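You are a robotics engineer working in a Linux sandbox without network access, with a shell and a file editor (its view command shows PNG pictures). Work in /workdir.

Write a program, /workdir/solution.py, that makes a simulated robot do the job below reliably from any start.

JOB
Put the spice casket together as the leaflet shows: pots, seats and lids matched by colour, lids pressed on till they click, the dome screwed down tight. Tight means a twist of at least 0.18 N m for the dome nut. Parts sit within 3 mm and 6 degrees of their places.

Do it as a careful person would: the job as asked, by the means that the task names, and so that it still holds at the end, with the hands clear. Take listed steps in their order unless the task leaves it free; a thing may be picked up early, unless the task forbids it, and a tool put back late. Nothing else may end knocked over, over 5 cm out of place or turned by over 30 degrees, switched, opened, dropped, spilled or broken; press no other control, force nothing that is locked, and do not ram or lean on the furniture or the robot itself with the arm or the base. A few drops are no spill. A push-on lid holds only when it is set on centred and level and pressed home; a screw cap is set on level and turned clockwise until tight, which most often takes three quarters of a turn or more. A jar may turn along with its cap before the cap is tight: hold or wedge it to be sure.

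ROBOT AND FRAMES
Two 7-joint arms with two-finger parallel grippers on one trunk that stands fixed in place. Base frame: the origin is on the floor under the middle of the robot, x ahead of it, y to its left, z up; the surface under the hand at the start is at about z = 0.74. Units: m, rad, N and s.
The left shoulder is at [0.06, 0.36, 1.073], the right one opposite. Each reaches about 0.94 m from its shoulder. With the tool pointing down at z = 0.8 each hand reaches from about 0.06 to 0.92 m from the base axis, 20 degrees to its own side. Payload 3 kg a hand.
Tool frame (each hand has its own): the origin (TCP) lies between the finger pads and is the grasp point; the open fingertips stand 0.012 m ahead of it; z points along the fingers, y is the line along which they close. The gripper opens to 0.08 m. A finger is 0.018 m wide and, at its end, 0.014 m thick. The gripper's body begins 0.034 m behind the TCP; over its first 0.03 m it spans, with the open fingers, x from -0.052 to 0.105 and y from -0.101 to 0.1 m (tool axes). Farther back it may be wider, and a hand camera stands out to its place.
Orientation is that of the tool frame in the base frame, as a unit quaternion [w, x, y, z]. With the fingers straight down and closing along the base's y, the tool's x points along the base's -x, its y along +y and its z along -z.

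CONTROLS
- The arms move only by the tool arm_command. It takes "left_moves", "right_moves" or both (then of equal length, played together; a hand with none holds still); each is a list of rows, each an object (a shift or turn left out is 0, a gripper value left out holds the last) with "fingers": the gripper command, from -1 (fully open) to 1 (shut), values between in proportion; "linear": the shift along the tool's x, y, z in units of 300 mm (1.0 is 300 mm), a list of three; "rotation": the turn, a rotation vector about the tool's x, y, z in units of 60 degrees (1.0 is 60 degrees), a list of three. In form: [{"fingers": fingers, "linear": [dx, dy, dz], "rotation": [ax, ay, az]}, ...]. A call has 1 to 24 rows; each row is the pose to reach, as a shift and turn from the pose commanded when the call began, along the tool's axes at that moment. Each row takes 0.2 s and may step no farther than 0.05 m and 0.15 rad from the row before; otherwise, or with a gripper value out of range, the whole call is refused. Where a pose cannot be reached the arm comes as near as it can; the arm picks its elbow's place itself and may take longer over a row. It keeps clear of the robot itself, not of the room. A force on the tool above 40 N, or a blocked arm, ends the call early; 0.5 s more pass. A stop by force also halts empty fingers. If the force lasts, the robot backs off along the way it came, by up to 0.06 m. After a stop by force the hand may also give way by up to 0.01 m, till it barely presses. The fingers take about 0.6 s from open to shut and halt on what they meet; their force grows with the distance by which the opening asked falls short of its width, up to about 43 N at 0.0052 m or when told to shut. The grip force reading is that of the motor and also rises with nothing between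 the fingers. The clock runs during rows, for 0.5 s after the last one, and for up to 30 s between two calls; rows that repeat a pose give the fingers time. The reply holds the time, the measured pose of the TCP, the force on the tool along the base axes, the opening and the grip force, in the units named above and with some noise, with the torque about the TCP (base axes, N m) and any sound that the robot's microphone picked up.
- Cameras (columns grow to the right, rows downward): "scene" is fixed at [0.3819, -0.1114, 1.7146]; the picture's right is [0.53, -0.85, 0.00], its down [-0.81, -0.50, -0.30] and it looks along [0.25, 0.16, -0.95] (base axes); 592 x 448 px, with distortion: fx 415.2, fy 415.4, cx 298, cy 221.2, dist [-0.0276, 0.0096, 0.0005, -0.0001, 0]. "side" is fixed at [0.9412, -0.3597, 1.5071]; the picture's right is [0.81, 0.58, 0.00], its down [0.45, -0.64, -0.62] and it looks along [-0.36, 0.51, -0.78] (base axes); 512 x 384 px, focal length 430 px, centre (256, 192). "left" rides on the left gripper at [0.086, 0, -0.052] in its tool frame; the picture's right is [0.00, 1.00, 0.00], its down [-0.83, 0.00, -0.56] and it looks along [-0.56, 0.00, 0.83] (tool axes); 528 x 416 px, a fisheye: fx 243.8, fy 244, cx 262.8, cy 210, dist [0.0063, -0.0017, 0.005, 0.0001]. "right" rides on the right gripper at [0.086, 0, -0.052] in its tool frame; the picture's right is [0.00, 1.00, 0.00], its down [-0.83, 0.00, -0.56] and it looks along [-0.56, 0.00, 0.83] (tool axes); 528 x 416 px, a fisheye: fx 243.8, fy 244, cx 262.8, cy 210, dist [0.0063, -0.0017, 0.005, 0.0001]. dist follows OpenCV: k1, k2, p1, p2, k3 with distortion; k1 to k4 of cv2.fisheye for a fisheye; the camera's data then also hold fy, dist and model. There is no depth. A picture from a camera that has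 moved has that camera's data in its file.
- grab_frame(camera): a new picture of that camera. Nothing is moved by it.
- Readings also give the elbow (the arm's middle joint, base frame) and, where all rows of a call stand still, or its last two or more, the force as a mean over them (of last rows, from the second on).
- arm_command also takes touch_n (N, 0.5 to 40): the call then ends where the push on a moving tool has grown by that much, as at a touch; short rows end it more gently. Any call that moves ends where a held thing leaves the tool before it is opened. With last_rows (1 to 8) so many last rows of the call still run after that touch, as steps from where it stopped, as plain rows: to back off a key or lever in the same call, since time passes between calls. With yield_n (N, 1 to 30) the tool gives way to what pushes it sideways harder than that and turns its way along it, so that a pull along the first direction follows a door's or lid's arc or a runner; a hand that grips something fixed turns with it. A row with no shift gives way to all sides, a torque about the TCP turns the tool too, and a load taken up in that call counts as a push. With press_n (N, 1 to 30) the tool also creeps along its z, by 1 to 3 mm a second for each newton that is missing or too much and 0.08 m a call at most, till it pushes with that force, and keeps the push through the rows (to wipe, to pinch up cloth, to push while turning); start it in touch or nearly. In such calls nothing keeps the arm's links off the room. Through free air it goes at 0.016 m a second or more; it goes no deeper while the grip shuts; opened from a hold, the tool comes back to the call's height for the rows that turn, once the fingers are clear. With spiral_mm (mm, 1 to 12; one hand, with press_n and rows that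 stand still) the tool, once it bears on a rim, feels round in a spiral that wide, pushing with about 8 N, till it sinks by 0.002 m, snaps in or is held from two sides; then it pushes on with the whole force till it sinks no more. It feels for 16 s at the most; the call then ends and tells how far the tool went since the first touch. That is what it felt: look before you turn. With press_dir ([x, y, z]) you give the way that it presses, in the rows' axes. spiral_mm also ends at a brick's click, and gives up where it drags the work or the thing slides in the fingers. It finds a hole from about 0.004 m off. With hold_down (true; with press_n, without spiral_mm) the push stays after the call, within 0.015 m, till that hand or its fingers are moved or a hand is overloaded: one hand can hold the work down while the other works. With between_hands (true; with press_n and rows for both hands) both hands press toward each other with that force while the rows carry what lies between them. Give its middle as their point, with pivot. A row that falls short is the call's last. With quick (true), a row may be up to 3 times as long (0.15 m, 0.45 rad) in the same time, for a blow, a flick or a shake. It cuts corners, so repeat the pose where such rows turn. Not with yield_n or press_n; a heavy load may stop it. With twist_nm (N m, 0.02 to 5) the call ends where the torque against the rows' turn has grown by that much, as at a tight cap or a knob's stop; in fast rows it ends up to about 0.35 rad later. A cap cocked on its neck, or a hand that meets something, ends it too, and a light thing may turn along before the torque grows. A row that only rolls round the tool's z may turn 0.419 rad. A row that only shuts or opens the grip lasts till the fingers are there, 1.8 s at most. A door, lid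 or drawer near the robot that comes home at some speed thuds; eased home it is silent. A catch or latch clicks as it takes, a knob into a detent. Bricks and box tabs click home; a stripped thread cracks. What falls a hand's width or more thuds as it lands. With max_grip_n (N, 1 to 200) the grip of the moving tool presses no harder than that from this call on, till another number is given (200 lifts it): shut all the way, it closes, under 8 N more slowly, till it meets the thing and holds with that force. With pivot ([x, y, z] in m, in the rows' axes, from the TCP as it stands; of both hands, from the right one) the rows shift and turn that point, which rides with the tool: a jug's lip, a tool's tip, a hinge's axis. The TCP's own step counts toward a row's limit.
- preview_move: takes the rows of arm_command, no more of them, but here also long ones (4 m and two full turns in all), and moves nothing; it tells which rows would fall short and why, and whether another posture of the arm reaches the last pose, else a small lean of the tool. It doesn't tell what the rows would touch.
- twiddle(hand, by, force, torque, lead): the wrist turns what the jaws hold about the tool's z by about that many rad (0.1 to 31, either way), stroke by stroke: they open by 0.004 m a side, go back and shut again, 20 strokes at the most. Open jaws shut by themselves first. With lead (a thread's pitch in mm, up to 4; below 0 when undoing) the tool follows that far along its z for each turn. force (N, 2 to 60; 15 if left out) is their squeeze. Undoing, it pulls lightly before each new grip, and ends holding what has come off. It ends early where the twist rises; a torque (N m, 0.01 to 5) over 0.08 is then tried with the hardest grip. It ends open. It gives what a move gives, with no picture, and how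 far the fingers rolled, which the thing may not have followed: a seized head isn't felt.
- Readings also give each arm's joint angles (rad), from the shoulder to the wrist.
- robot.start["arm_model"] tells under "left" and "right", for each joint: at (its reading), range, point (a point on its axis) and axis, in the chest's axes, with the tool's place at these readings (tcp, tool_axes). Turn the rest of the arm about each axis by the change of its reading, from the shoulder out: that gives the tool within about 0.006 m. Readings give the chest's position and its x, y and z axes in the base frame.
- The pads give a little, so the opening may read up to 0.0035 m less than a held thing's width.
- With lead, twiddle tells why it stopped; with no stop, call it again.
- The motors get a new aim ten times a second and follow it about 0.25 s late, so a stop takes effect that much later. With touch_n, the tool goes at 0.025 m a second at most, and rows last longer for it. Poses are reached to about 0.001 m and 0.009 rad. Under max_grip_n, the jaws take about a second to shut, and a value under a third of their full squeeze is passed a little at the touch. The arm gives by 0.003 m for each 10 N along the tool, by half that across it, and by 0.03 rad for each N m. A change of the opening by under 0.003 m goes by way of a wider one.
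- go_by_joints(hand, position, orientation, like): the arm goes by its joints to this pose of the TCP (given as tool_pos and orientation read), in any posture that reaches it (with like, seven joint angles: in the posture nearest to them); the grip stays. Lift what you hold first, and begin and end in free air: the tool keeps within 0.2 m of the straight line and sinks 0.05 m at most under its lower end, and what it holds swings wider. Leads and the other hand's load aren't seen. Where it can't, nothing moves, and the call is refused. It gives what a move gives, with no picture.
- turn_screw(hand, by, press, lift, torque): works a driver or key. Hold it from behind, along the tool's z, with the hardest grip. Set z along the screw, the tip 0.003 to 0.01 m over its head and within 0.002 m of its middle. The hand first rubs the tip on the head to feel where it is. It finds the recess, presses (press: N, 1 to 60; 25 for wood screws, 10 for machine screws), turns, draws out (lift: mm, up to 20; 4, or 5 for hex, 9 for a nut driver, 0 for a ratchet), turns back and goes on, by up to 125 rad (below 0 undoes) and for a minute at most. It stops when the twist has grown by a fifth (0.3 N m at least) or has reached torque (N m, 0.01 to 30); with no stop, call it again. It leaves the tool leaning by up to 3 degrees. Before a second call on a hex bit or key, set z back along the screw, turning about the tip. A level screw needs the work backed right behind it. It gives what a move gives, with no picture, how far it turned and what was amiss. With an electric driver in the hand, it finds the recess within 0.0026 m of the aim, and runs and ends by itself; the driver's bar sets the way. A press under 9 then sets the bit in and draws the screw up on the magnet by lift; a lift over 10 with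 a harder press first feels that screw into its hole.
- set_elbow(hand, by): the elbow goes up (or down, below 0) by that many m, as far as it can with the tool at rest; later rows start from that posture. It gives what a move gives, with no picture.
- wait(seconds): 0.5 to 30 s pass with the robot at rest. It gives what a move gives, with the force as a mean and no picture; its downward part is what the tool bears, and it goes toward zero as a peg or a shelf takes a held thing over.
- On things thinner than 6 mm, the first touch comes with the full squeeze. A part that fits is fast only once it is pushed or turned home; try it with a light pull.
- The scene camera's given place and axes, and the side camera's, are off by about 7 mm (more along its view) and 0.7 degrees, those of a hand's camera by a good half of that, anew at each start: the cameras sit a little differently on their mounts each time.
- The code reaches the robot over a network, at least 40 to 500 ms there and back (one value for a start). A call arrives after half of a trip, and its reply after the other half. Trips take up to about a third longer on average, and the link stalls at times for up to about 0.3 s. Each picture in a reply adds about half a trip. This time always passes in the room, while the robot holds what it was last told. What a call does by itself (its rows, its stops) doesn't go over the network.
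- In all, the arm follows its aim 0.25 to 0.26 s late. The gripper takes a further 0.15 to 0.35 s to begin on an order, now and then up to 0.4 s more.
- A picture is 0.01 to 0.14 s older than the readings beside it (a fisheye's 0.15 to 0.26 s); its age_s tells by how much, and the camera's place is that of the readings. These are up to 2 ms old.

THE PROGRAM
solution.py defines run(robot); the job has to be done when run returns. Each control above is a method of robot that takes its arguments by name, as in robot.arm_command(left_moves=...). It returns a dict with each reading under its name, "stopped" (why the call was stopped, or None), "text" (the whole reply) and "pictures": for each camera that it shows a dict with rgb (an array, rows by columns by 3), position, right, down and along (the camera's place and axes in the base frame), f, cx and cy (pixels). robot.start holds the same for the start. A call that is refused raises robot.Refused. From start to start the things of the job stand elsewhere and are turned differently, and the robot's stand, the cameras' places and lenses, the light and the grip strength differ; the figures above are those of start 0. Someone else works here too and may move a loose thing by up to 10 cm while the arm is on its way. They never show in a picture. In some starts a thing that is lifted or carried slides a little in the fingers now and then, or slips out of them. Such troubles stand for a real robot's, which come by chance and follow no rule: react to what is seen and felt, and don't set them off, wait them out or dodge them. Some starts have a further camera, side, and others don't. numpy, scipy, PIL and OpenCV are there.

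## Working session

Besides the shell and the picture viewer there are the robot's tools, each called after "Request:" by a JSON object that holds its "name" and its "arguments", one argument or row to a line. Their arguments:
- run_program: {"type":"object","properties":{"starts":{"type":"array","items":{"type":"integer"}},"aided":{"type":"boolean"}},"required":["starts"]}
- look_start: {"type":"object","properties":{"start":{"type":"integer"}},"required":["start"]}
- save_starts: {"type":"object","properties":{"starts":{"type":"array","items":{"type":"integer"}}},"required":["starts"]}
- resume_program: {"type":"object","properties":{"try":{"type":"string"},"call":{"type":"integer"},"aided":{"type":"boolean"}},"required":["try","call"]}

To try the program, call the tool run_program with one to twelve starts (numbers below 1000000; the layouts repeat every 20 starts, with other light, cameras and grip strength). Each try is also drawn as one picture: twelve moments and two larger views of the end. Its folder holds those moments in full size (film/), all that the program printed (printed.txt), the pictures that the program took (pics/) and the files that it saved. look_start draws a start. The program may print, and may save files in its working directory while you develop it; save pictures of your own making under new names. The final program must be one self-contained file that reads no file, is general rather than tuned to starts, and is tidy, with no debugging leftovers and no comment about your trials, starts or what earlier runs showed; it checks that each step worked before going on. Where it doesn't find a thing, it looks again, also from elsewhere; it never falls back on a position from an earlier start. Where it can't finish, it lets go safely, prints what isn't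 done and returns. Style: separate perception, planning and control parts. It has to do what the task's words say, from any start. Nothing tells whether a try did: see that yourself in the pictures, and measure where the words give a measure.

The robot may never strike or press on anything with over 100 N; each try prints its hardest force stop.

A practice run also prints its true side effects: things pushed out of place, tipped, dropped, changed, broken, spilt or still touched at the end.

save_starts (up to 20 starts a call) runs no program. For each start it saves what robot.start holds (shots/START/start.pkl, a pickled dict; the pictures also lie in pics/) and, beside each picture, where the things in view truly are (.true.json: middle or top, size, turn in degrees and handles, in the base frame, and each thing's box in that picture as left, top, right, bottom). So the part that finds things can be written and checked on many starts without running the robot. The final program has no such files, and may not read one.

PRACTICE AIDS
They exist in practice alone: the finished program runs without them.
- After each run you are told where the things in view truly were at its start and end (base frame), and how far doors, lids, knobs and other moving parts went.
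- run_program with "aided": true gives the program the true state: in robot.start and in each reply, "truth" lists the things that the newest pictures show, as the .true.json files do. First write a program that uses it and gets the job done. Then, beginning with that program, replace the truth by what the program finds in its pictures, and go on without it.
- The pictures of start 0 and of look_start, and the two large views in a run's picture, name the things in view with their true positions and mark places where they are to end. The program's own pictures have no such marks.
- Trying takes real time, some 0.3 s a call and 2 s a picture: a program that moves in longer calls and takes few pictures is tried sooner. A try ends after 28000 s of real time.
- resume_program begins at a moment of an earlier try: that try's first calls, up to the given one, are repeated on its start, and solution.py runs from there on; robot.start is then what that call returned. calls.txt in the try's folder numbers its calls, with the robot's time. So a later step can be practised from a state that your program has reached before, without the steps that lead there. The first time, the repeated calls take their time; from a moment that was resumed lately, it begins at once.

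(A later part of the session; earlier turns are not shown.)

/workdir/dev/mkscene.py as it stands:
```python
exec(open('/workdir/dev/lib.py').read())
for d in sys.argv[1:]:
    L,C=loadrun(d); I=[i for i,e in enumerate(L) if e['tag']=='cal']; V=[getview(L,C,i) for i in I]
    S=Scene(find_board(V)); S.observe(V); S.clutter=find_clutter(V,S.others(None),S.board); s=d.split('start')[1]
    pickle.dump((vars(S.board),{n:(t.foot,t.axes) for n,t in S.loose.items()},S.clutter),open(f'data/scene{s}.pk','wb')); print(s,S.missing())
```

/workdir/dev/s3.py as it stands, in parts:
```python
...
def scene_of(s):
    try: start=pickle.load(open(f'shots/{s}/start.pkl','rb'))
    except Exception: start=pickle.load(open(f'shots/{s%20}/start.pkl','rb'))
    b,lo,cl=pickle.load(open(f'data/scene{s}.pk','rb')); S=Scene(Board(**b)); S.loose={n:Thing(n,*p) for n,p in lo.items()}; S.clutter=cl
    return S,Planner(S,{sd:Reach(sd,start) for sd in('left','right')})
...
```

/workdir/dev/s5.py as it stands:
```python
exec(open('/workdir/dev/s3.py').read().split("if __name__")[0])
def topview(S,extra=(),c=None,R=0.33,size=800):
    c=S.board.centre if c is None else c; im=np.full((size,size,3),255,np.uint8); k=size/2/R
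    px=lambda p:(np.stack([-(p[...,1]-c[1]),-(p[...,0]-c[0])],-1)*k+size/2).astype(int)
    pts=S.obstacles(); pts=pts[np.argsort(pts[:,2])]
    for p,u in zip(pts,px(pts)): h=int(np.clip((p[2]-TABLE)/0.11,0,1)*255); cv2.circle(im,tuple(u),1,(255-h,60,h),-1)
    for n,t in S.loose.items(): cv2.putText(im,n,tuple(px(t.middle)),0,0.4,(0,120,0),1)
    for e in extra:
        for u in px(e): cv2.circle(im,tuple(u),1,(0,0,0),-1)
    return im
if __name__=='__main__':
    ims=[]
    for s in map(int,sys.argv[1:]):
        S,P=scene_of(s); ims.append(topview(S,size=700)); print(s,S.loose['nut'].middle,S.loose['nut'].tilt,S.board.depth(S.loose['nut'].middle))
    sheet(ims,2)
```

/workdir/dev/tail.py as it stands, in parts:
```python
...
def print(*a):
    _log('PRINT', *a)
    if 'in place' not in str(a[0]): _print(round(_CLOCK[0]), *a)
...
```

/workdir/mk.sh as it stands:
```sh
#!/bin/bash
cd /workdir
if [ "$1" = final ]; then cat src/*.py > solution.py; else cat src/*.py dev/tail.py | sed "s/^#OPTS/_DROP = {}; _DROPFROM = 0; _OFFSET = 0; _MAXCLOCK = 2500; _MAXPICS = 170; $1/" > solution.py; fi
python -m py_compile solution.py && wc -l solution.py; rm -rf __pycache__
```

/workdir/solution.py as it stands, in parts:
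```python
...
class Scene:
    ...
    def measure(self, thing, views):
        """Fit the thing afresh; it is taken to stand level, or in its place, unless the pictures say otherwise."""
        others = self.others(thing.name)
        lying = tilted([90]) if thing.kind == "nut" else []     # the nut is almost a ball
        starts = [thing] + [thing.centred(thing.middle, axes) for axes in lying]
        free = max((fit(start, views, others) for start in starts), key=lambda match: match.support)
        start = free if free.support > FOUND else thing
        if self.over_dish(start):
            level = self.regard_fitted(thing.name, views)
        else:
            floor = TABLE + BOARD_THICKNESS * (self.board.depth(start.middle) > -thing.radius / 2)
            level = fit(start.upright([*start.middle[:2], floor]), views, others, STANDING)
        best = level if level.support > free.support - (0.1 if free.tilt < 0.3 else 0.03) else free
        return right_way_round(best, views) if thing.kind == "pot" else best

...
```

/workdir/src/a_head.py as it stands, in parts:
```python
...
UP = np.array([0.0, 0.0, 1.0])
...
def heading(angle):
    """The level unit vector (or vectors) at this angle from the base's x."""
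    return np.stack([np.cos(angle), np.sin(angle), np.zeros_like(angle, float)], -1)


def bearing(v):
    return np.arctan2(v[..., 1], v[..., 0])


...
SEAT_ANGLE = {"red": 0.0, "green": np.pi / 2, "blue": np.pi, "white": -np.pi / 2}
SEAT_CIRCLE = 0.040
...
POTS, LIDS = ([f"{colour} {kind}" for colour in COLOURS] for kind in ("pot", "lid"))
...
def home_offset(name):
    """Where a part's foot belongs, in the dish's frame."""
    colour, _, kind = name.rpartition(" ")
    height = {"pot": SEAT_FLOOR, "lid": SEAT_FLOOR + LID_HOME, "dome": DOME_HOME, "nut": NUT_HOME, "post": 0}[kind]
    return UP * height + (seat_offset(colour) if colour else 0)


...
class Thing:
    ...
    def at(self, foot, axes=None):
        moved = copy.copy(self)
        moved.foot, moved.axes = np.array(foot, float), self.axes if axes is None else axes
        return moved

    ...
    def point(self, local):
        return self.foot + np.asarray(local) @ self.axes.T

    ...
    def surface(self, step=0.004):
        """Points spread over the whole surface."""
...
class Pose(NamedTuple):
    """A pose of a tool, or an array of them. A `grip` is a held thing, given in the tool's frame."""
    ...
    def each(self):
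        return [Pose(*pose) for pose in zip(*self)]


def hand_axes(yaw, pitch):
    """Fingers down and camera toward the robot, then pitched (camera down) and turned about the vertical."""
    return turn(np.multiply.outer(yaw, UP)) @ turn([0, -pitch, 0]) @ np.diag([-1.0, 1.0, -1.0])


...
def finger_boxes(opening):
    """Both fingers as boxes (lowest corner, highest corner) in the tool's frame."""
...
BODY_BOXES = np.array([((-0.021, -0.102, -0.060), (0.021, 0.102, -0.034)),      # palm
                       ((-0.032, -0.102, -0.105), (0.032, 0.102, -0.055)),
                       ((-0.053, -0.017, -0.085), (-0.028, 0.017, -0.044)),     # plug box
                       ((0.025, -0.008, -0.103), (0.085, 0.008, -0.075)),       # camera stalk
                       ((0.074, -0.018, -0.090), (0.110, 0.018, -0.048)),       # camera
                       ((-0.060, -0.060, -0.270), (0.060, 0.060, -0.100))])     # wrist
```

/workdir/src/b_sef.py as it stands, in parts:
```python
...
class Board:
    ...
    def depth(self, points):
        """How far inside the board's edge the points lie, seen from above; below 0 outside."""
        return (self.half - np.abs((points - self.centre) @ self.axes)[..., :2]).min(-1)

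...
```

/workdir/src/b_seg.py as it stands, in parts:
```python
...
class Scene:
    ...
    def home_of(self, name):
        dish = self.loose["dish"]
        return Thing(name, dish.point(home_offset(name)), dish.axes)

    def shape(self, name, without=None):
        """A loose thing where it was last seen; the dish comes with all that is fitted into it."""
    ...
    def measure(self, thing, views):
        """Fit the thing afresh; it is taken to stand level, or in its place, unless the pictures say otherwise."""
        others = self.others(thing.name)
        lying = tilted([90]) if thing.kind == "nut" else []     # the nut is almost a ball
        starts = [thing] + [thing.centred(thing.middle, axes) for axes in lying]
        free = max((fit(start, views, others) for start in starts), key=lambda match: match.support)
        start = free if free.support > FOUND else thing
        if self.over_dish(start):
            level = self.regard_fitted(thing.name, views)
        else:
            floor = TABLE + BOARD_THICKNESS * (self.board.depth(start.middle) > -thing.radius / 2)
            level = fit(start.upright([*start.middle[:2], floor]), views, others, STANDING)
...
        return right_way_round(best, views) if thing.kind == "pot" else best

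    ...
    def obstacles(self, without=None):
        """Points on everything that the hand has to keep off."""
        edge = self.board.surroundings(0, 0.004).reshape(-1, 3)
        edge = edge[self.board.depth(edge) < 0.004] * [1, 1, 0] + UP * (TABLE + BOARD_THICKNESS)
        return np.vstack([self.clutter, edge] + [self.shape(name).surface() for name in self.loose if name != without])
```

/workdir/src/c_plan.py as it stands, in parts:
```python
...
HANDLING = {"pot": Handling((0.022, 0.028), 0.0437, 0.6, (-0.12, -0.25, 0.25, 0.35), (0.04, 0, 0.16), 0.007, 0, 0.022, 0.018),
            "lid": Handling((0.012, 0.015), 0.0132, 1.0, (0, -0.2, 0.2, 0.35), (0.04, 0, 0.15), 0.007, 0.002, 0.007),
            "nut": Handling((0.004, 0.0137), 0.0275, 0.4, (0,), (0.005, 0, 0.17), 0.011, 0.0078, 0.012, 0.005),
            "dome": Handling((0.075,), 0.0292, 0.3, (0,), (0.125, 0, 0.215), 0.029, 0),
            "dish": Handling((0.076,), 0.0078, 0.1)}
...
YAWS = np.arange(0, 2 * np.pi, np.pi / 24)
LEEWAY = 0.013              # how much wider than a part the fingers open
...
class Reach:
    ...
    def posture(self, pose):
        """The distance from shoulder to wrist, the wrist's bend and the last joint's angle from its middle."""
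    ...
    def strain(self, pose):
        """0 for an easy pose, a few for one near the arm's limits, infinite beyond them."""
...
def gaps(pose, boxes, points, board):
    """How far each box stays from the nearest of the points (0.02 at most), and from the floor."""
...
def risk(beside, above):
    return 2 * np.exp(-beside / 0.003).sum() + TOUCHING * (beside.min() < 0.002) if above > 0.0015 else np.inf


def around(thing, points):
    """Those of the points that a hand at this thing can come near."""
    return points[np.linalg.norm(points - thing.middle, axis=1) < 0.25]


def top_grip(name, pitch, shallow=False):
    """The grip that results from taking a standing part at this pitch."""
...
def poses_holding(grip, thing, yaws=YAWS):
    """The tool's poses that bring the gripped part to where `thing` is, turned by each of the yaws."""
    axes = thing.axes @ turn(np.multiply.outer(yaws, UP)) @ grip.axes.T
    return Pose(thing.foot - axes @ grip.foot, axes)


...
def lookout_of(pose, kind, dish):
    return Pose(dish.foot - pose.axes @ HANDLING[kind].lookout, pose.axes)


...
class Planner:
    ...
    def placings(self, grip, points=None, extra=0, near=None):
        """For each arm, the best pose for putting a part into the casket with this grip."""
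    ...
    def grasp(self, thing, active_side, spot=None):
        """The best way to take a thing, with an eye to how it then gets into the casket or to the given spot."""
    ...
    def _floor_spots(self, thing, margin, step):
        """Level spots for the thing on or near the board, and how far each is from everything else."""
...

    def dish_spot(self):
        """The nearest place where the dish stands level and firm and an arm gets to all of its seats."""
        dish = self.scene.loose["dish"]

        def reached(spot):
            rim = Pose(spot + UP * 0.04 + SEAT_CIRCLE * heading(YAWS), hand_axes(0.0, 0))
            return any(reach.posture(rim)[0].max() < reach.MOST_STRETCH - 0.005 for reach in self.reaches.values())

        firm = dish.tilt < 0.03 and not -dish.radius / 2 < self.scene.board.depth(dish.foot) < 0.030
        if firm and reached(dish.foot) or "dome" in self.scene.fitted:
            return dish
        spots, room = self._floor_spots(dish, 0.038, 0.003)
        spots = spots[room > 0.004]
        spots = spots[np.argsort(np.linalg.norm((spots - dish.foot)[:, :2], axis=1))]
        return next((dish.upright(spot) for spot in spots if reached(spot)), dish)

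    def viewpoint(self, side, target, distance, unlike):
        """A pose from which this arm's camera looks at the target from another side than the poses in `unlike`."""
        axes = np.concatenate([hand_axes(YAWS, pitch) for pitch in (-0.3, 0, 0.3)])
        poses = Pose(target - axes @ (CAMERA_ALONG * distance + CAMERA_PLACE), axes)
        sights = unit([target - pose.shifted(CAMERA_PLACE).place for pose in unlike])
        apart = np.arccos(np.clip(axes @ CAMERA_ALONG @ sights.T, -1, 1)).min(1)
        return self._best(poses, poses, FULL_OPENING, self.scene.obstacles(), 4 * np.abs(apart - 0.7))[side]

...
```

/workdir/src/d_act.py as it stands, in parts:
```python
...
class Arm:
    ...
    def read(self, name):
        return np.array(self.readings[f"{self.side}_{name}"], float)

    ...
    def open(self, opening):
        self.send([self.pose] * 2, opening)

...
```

```bash
cd /workdir; export OMP_NUM_THREADS=1 OPENBLAS_NUM_THREADS=1; python - <<'E'
p='src/b_seg.py'; s=open(p).read()
s=s.replace("""        best = level if level.support > free.support - (0.1 if free.tilt < 0.3 else 0.03) else free
""","""        margin = 0.15 if lying else 0.1 if free.tilt < 0.3 else 0.03
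        best = level if level.support > free.support - margin else free
""")
open(p,'w').write(s)
E
python dev/mkscene.py 014_start64; python dev/s3.py 64
cat > /tmp/q.py <<'E'
exec(open('/workdir/dev/s5.py').read().split("if __name__=='__main__':\n    ims")[0])
S,P=scene_of(26)
for n in ('red pot','blue pot','white pot'): del S.loose[n]; S.fitted.append(n)
t=S.loose['green pot']; print(t.middle,np.degrees(t.tilt))
pts=S.obstacles(without='green pot')
for p in HANDLING['pot'].pitches: print(p,{k:round(float(c.cost),1) for k,c in P.placings(top_grip('green pot',p),pts,abs(p)).items()})
c=P.grasp(t,'left'); print(c.cost,c.side,c.direct)
E
python /tmp/q.py
```

```text
64 []
64  | gpo l1.1 p-0.12 | rpo l1.5 p-0.25 | wpo l1.3 p-0.25 | bpo r2.0 p-0.12 | wli r0.9 | rli r0.9 | bli r1.0 | gli r1.1 | dom l0.4 | nnu r3.1 7s
[ 0.49 -0.25  0.77] 31.694719055458684
-0.12 {'left': 24.6, 'right': 24.6}
-0.25 {'left': 39.9, 'right': 33.1}
0.25 {'left': 57.1, 'right': 57.1}
0.35 {'left': 41.6, 'right': 41.6}
25.088204970606277 left True
```

```bash
cd /workdir; export OMP_NUM_THREADS=1 OPENBLAS_NUM_THREADS=1; cat > /tmp/q.py <<'E'
exec(open('/workdir/dev/s5.py').read().split("if __name__=='__main__':\n    ims")[0])
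for s in (26,66):
  S,P=scene_of(s)
  for n in ('red pot','blue pot','white pot'): del S.loose[n]; S.fitted.append(n)
  print(s,S.loose['dish'].foot,np.degrees(bearing(S.loose['dish'].axes[:,0])))
  pts=S.obstacles(without='green pot'); home=S.home_of('green pot'); g=top_grip('green pot',-0.12)
  poses=poses_holding(g,home); boxes=np.r_[finger_boxes(g.span+LEEWAY),BODY_BOXES]
  dishpts=S.shape('dish').surface()
  for i,p in enumerate(poses.each()):
    b,a=gaps(p,boxes,around(home,pts),S.board); b2,_=gaps(p,boxes,dishpts,S.board)
    if b2.min()>0.0005: print(i,b*1000,round(risk(b,a),1),round(risk(b2,a),1),[round(float(max(r.strain(p),r.strain(lookout_of(p,'pot',S.loose['dish'])))),1) for r in P.reaches.values()])
E
python /tmp/q.py
```

```text
26 [0.67 0.06 0.75] -137.44131277239262
11 [ 4.5  13.1  18.75  2.24  8.5  17.5  -4.43 -0.06 20.    9.91 20.   20.  ] 32.4 1.7 [0.1, 0.0]
12 [ 4.77  9.17 18.17  4.77  9.17 18.17 -2.29  0.18 20.    9.97 20.   20.  ] 27.3 1.2 [0.1, 0.0]
13 [ 2.24  8.5  17.5   4.5  13.1  18.75  4.38 -0.12 20.    9.91 20.   20.  ] 24.2 1.7 [0.2, 0.2]
66 [0.67 0.06 0.75] -137.59594445624697
11 [ 4.5  13.1  18.75  2.24  8.5  17.5  -4.67 -0.2  20.    9.91 20.   20.  ] 33.2 1.7 [0.1, 0.0]
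12 [ 4.77  9.17 18.17  4.77  9.17 18.17  2.02  0.21 20.    9.97 20.   20.  ] 24.0 1.2 [0.1, 0.0]
13 [ 2.24  8.5  17.5   4.5  13.1  18.75  3.99  3.14 20.    9.91 20.   20.  ] 2.9 1.7 [0.2, 0.2]
```

```bash
cd /workdir; export OMP_NUM_THREADS=1 OPENBLAS_NUM_THREADS=1; python - <<'E'
p='src/c_plan.py'; s=open(p).read()
old=s[s.index("    def dish_spot(self):"):s.index("    def viewpoint(")]
new='''    def _served(self, dish, clearance):
        """Whether an arm gets to all seats of a dish standing here, with room for the hand at the empty ones."""
        rim = Pose(dish.foot + UP * 0.04 + SEAT_CIRCLE * heading(YAWS), hand_axes(0.0, 0))
        if not any(reach.posture(rim)[0].max() < reach.MOST_STRETCH - 0.005 for reach in self.reaches.values()):
            return False
        for pot in set(POTS) - set(self.scene.fitted):
            grip = top_grip(pot, HANDLING["pot"].pitches[0])
            home = grip.at(dish.point(home_offset(pot)), dish.axes)
            pose, = poses_holding(grip, home, [SEAT_ANGLE[grip.colour]]).each()
            if gaps(pose, BODY_BOXES, self.scene.clutter, self.scene.board)[0].min() < clearance:
                return False
        return True

    def dish_spot(self):
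        """The nearest place where the dish stands level and firm and can be worked at."""
        dish = self.scene.loose["dish"]
        firm = dish.tilt < 0.03 and not -dish.radius / 2 < self.scene.board.depth(dish.foot) < 0.030
        if firm and self._served(dish, 0.003) or "dome" in self.scene.fitted:
            return dish
        spots, room = self._floor_spots(dish, 0.038, 0.004)
        spots = spots[room > 0.004]
        spots = spots[np.argsort(np.linalg.norm((spots - dish.foot)[:, :2], axis=1))]
        return next((moved for moved in map(dish.upright, spots) if self._served(moved, 0.012)), dish)

'''
s=s.replace(old,new); open(p,'w').write(s)
E
(python dev/s3.py 21 22 24 25 26 30 31 32 36 37 38 > /tmp/a.txt 2>&1 & python dev/s3.py 39 53 62 63 64 65 66 67 68 69 70 71 72 > /tmp/b.txt 2>&1; wait); cat /tmp/a.txt /tmp/b.txt | cut -c1-150
```

```text
21  | gpo l1.1 p-0.12 | wpo r1.4 p-0.12 | bpo r1.8 p-0.25 | rpo r1.8 p-0.12 | wli r0.9 | rli r0.9 | bli r0.9 | gli r0.9 | dom l0.4 | nnu l0.8 9s
22  | rpo l1.1 p-0.12 | bpo l1.1 p-0.12 | wpo l1.9 p-0.25 | gpo l4.4 p-0.12 | rli l0.9 | wli l0.9 | gli l1.0 | bli l1.1 | dom l0.1 | nnu r5.2 RELAY [0
24  | gpo l1.1 p-0.12 | rpo l1.5 p-0.25 | wpo l1.4 p-0.25 | bpo r2.0 p-0.12 | wli r0.9 | rli r0.9 | gli r1.1 | bli r1.4 | dom l0.4 | nnu r2.3 9s
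25  | gpo l1.1 p-0.12 | wpo l1.4 p-0.25 | rpo l1.8 p-0.25 | bpo r2.4 p-0.25 | wli r0.9 | bli r0.9 | rli r1.0 | gli l1.2 | dom l0.1 | nnu r5.6 p0.25 RE
26  | dis l4.0 shift 29 | rpo l1.2 p-0.12 | bpo l1.3 p-0.25 | wpo r1.9 p-0.12 | gpo l2.2 p-0.12 | gli l0.9 | rli l0.9 | wli l0.9 | bli r1.3 | dom l0.4
30  | dis l4.0 shift 36 | bpo l1.1 p-0.12 | gpo l1.7 p-0.25 | rpo l2.8 p-0.25 | wpo r3.4 p-0.12 | rli l1.2 | gli l0.9 | wli l1.3 p-0.20 | bli r1.9 p-0
31  | dis l4.0 p0.12 shift 50 | bpo l1.1 p-0.12 | gpo l1.2 p-0.12 | wpo r1.9 p-0.25 | rpo r2.2 p-0.25 | wli r0.9 | rli r0.9 | gli r1.0 | bli r1.8 p-0.
32  | dis l4.0 p0.12 shift 47 | bpo l1.1 p-0.12 | gpo l1.3 p-0.25 | rpo l1.6 p-0.25 | wpo l5.1 p-0.25 | gli l0.9 | rli l0.9 | wli l1.0 | bli r5.4 p-0.
36  | bpo l1.3 p-0.12 | gpo l2.0 p-0.12 | wpo r2.3 p0.35 | rpo r6.6 p0.35 RELAY [0.54 0.02] 0.9 | rpo l2.6 p-0.12 | rli l0.9 | gli l1.2 | wli r1.4 | b
37  | rpo l1.1 p-0.12 | gpo l1.1 p-0.12 | wpo r1.4 p-0.12 | bpo r1.7 p-0.25 | wli r0.9 | gli r0.9 | rli r0.9 | bli r0.9 | dom l0.4 | nnu l1.0 8s
38  | bpo l1.1 p-0.12 | wpo l1.1 p-0.12 | rpo l1.1 p-0.12 | gpo l4.0 p-0.12 | rli l0.9 | wli l0.9 | gli l0.9 | bli r5.9 p-0.55 RELAY [ 0.68 -0.01] 0.8
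39  | gpo l1.1 p-0.12 | rpo l1.3 p-0.25 | bpo l1.3 p-0.12 | wpo r1.9 p-0.12 | wli r1.0 | gli l1.2 | rli l0.9 | bli r2.4 p-0.20 | dom l0.4 | nnu l1.3 9
53  | gpo l1.1 p-0.12 | bpo l1.3 p-0.12 | wpo l1.5 p-0.25 | rpo l1.8 p-0.12 | gli l0.9 | wli l0.9 | rli l0.9 | bli r1.3 | dom l0.4 | nnu r6.5 p-0.35 R
62  | rpo l1.1 p-0.12 | bpo l1.1 p-0.12 | wpo l1.8 p-0.25 | gpo l4.3 p-0.12 | rli l0.9 | wli l0.9 | gli l1.0 | bli l1.1 | dom l0.1 | nnu r5.2 RELAY [0
63  | gpo l1.1 p-0.12 | bpo l1.3 p-0.12 | rpo r1.4 p-0.12 | wpo r1.6 p-0.12 | rli r0.9 | gli r0.9 | wli r0.9 | bli r0.9 | dom l0.4 | nnu r1.1 9s
64  | gpo l1.1 p-0.12 | rpo l1.5 p-0.25 | wpo l1.3 p-0.25 | bpo r2.0 p-0.12 | wli r0.9 | rli r0.9 | bli r1.0 | gli r1.1 | dom l0.4 | nnu r3.1 9s
65  | gpo l1.1 p-0.12 | rpo l1.3 p-0.12 | wpo l1.4 p-0.25 | bpo r2.4 p-0.25 | wli r0.9 | bli r0.9 | rli r1.0 | gli l1.2 | dom l0.1 | nnu r3.4 9s
66  | dis l4.0 shift 26 | rpo l1.2 p-0.12 | bpo l1.3 p-0.25 | wpo r1.9 p-0.12 | gpo l2.2 p-0.12 | gli l0.9 | rli l0.9 | wli l0.9 | bli r1.3 | dom l0.4
67  | gpo l1.1 p-0.12 | bpo l1.8 p-0.25 | rpo l1.8 p-0.25 | wpo l2.0 p-0.25 | rli l0.9 | gli l0.9 | wli l0.9 | bli l2.7 p0.35 | dom l0.1 | nnu r8.1 p0
68  | gpo l1.1 p-0.12 | bpo l1.3 p-0.12 | rpo l1.9 p-0.25 | wpo r2.1 p-0.25 | rli l1.2 | gli l1.0 | wli l1.3 p-0.20 | bli r6.7 p-0.55 RELAY [ 0.67 -0.
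69  | bpo l1.1 p-0.12 | wpo l1.1 p-0.12 | rpo l1.1 p-0.12 | gpo l4.2 p-0.12 | rli l0.9 | wli l0.9 | gli l1.1 | bli r1.2 | dom l0.4 | nnu l0.8 8s
70  | dis l4.0 shift 36 | bpo l1.1 p-0.12 | gpo l1.7 p-0.25 | rpo l2.7 p-0.25 | wpo r3.3 p-0.12 | rli l1.2 | gli l0.9 | wli l1.3 p-0.20 | bli r1.9 p-0
71  | dis l4.0 p0.12 shift 50 | bpo l1.1 p-0.12 | gpo l1.2 p-0.12 | wpo r1.9 p-0.25 | rpo r2.2 p-0.25 | wli r0.9 | rli r0.9 | gli r1.0 | bli r1.8 p-0.
72  | dis l4.0 p0.12 shift 46 | bpo l1.1 p-0.12 | gpo l1.3 p-0.25 | rpo l1.6 p-0.25 | wpo l5.0 p-0.25 | rli l0.9 | gli l0.9 | wli l1.0 | bli r5.4 p-0.
```

```bash
cd /workdir; ./mk.sh ""
```

```text
1917 solution.py
```

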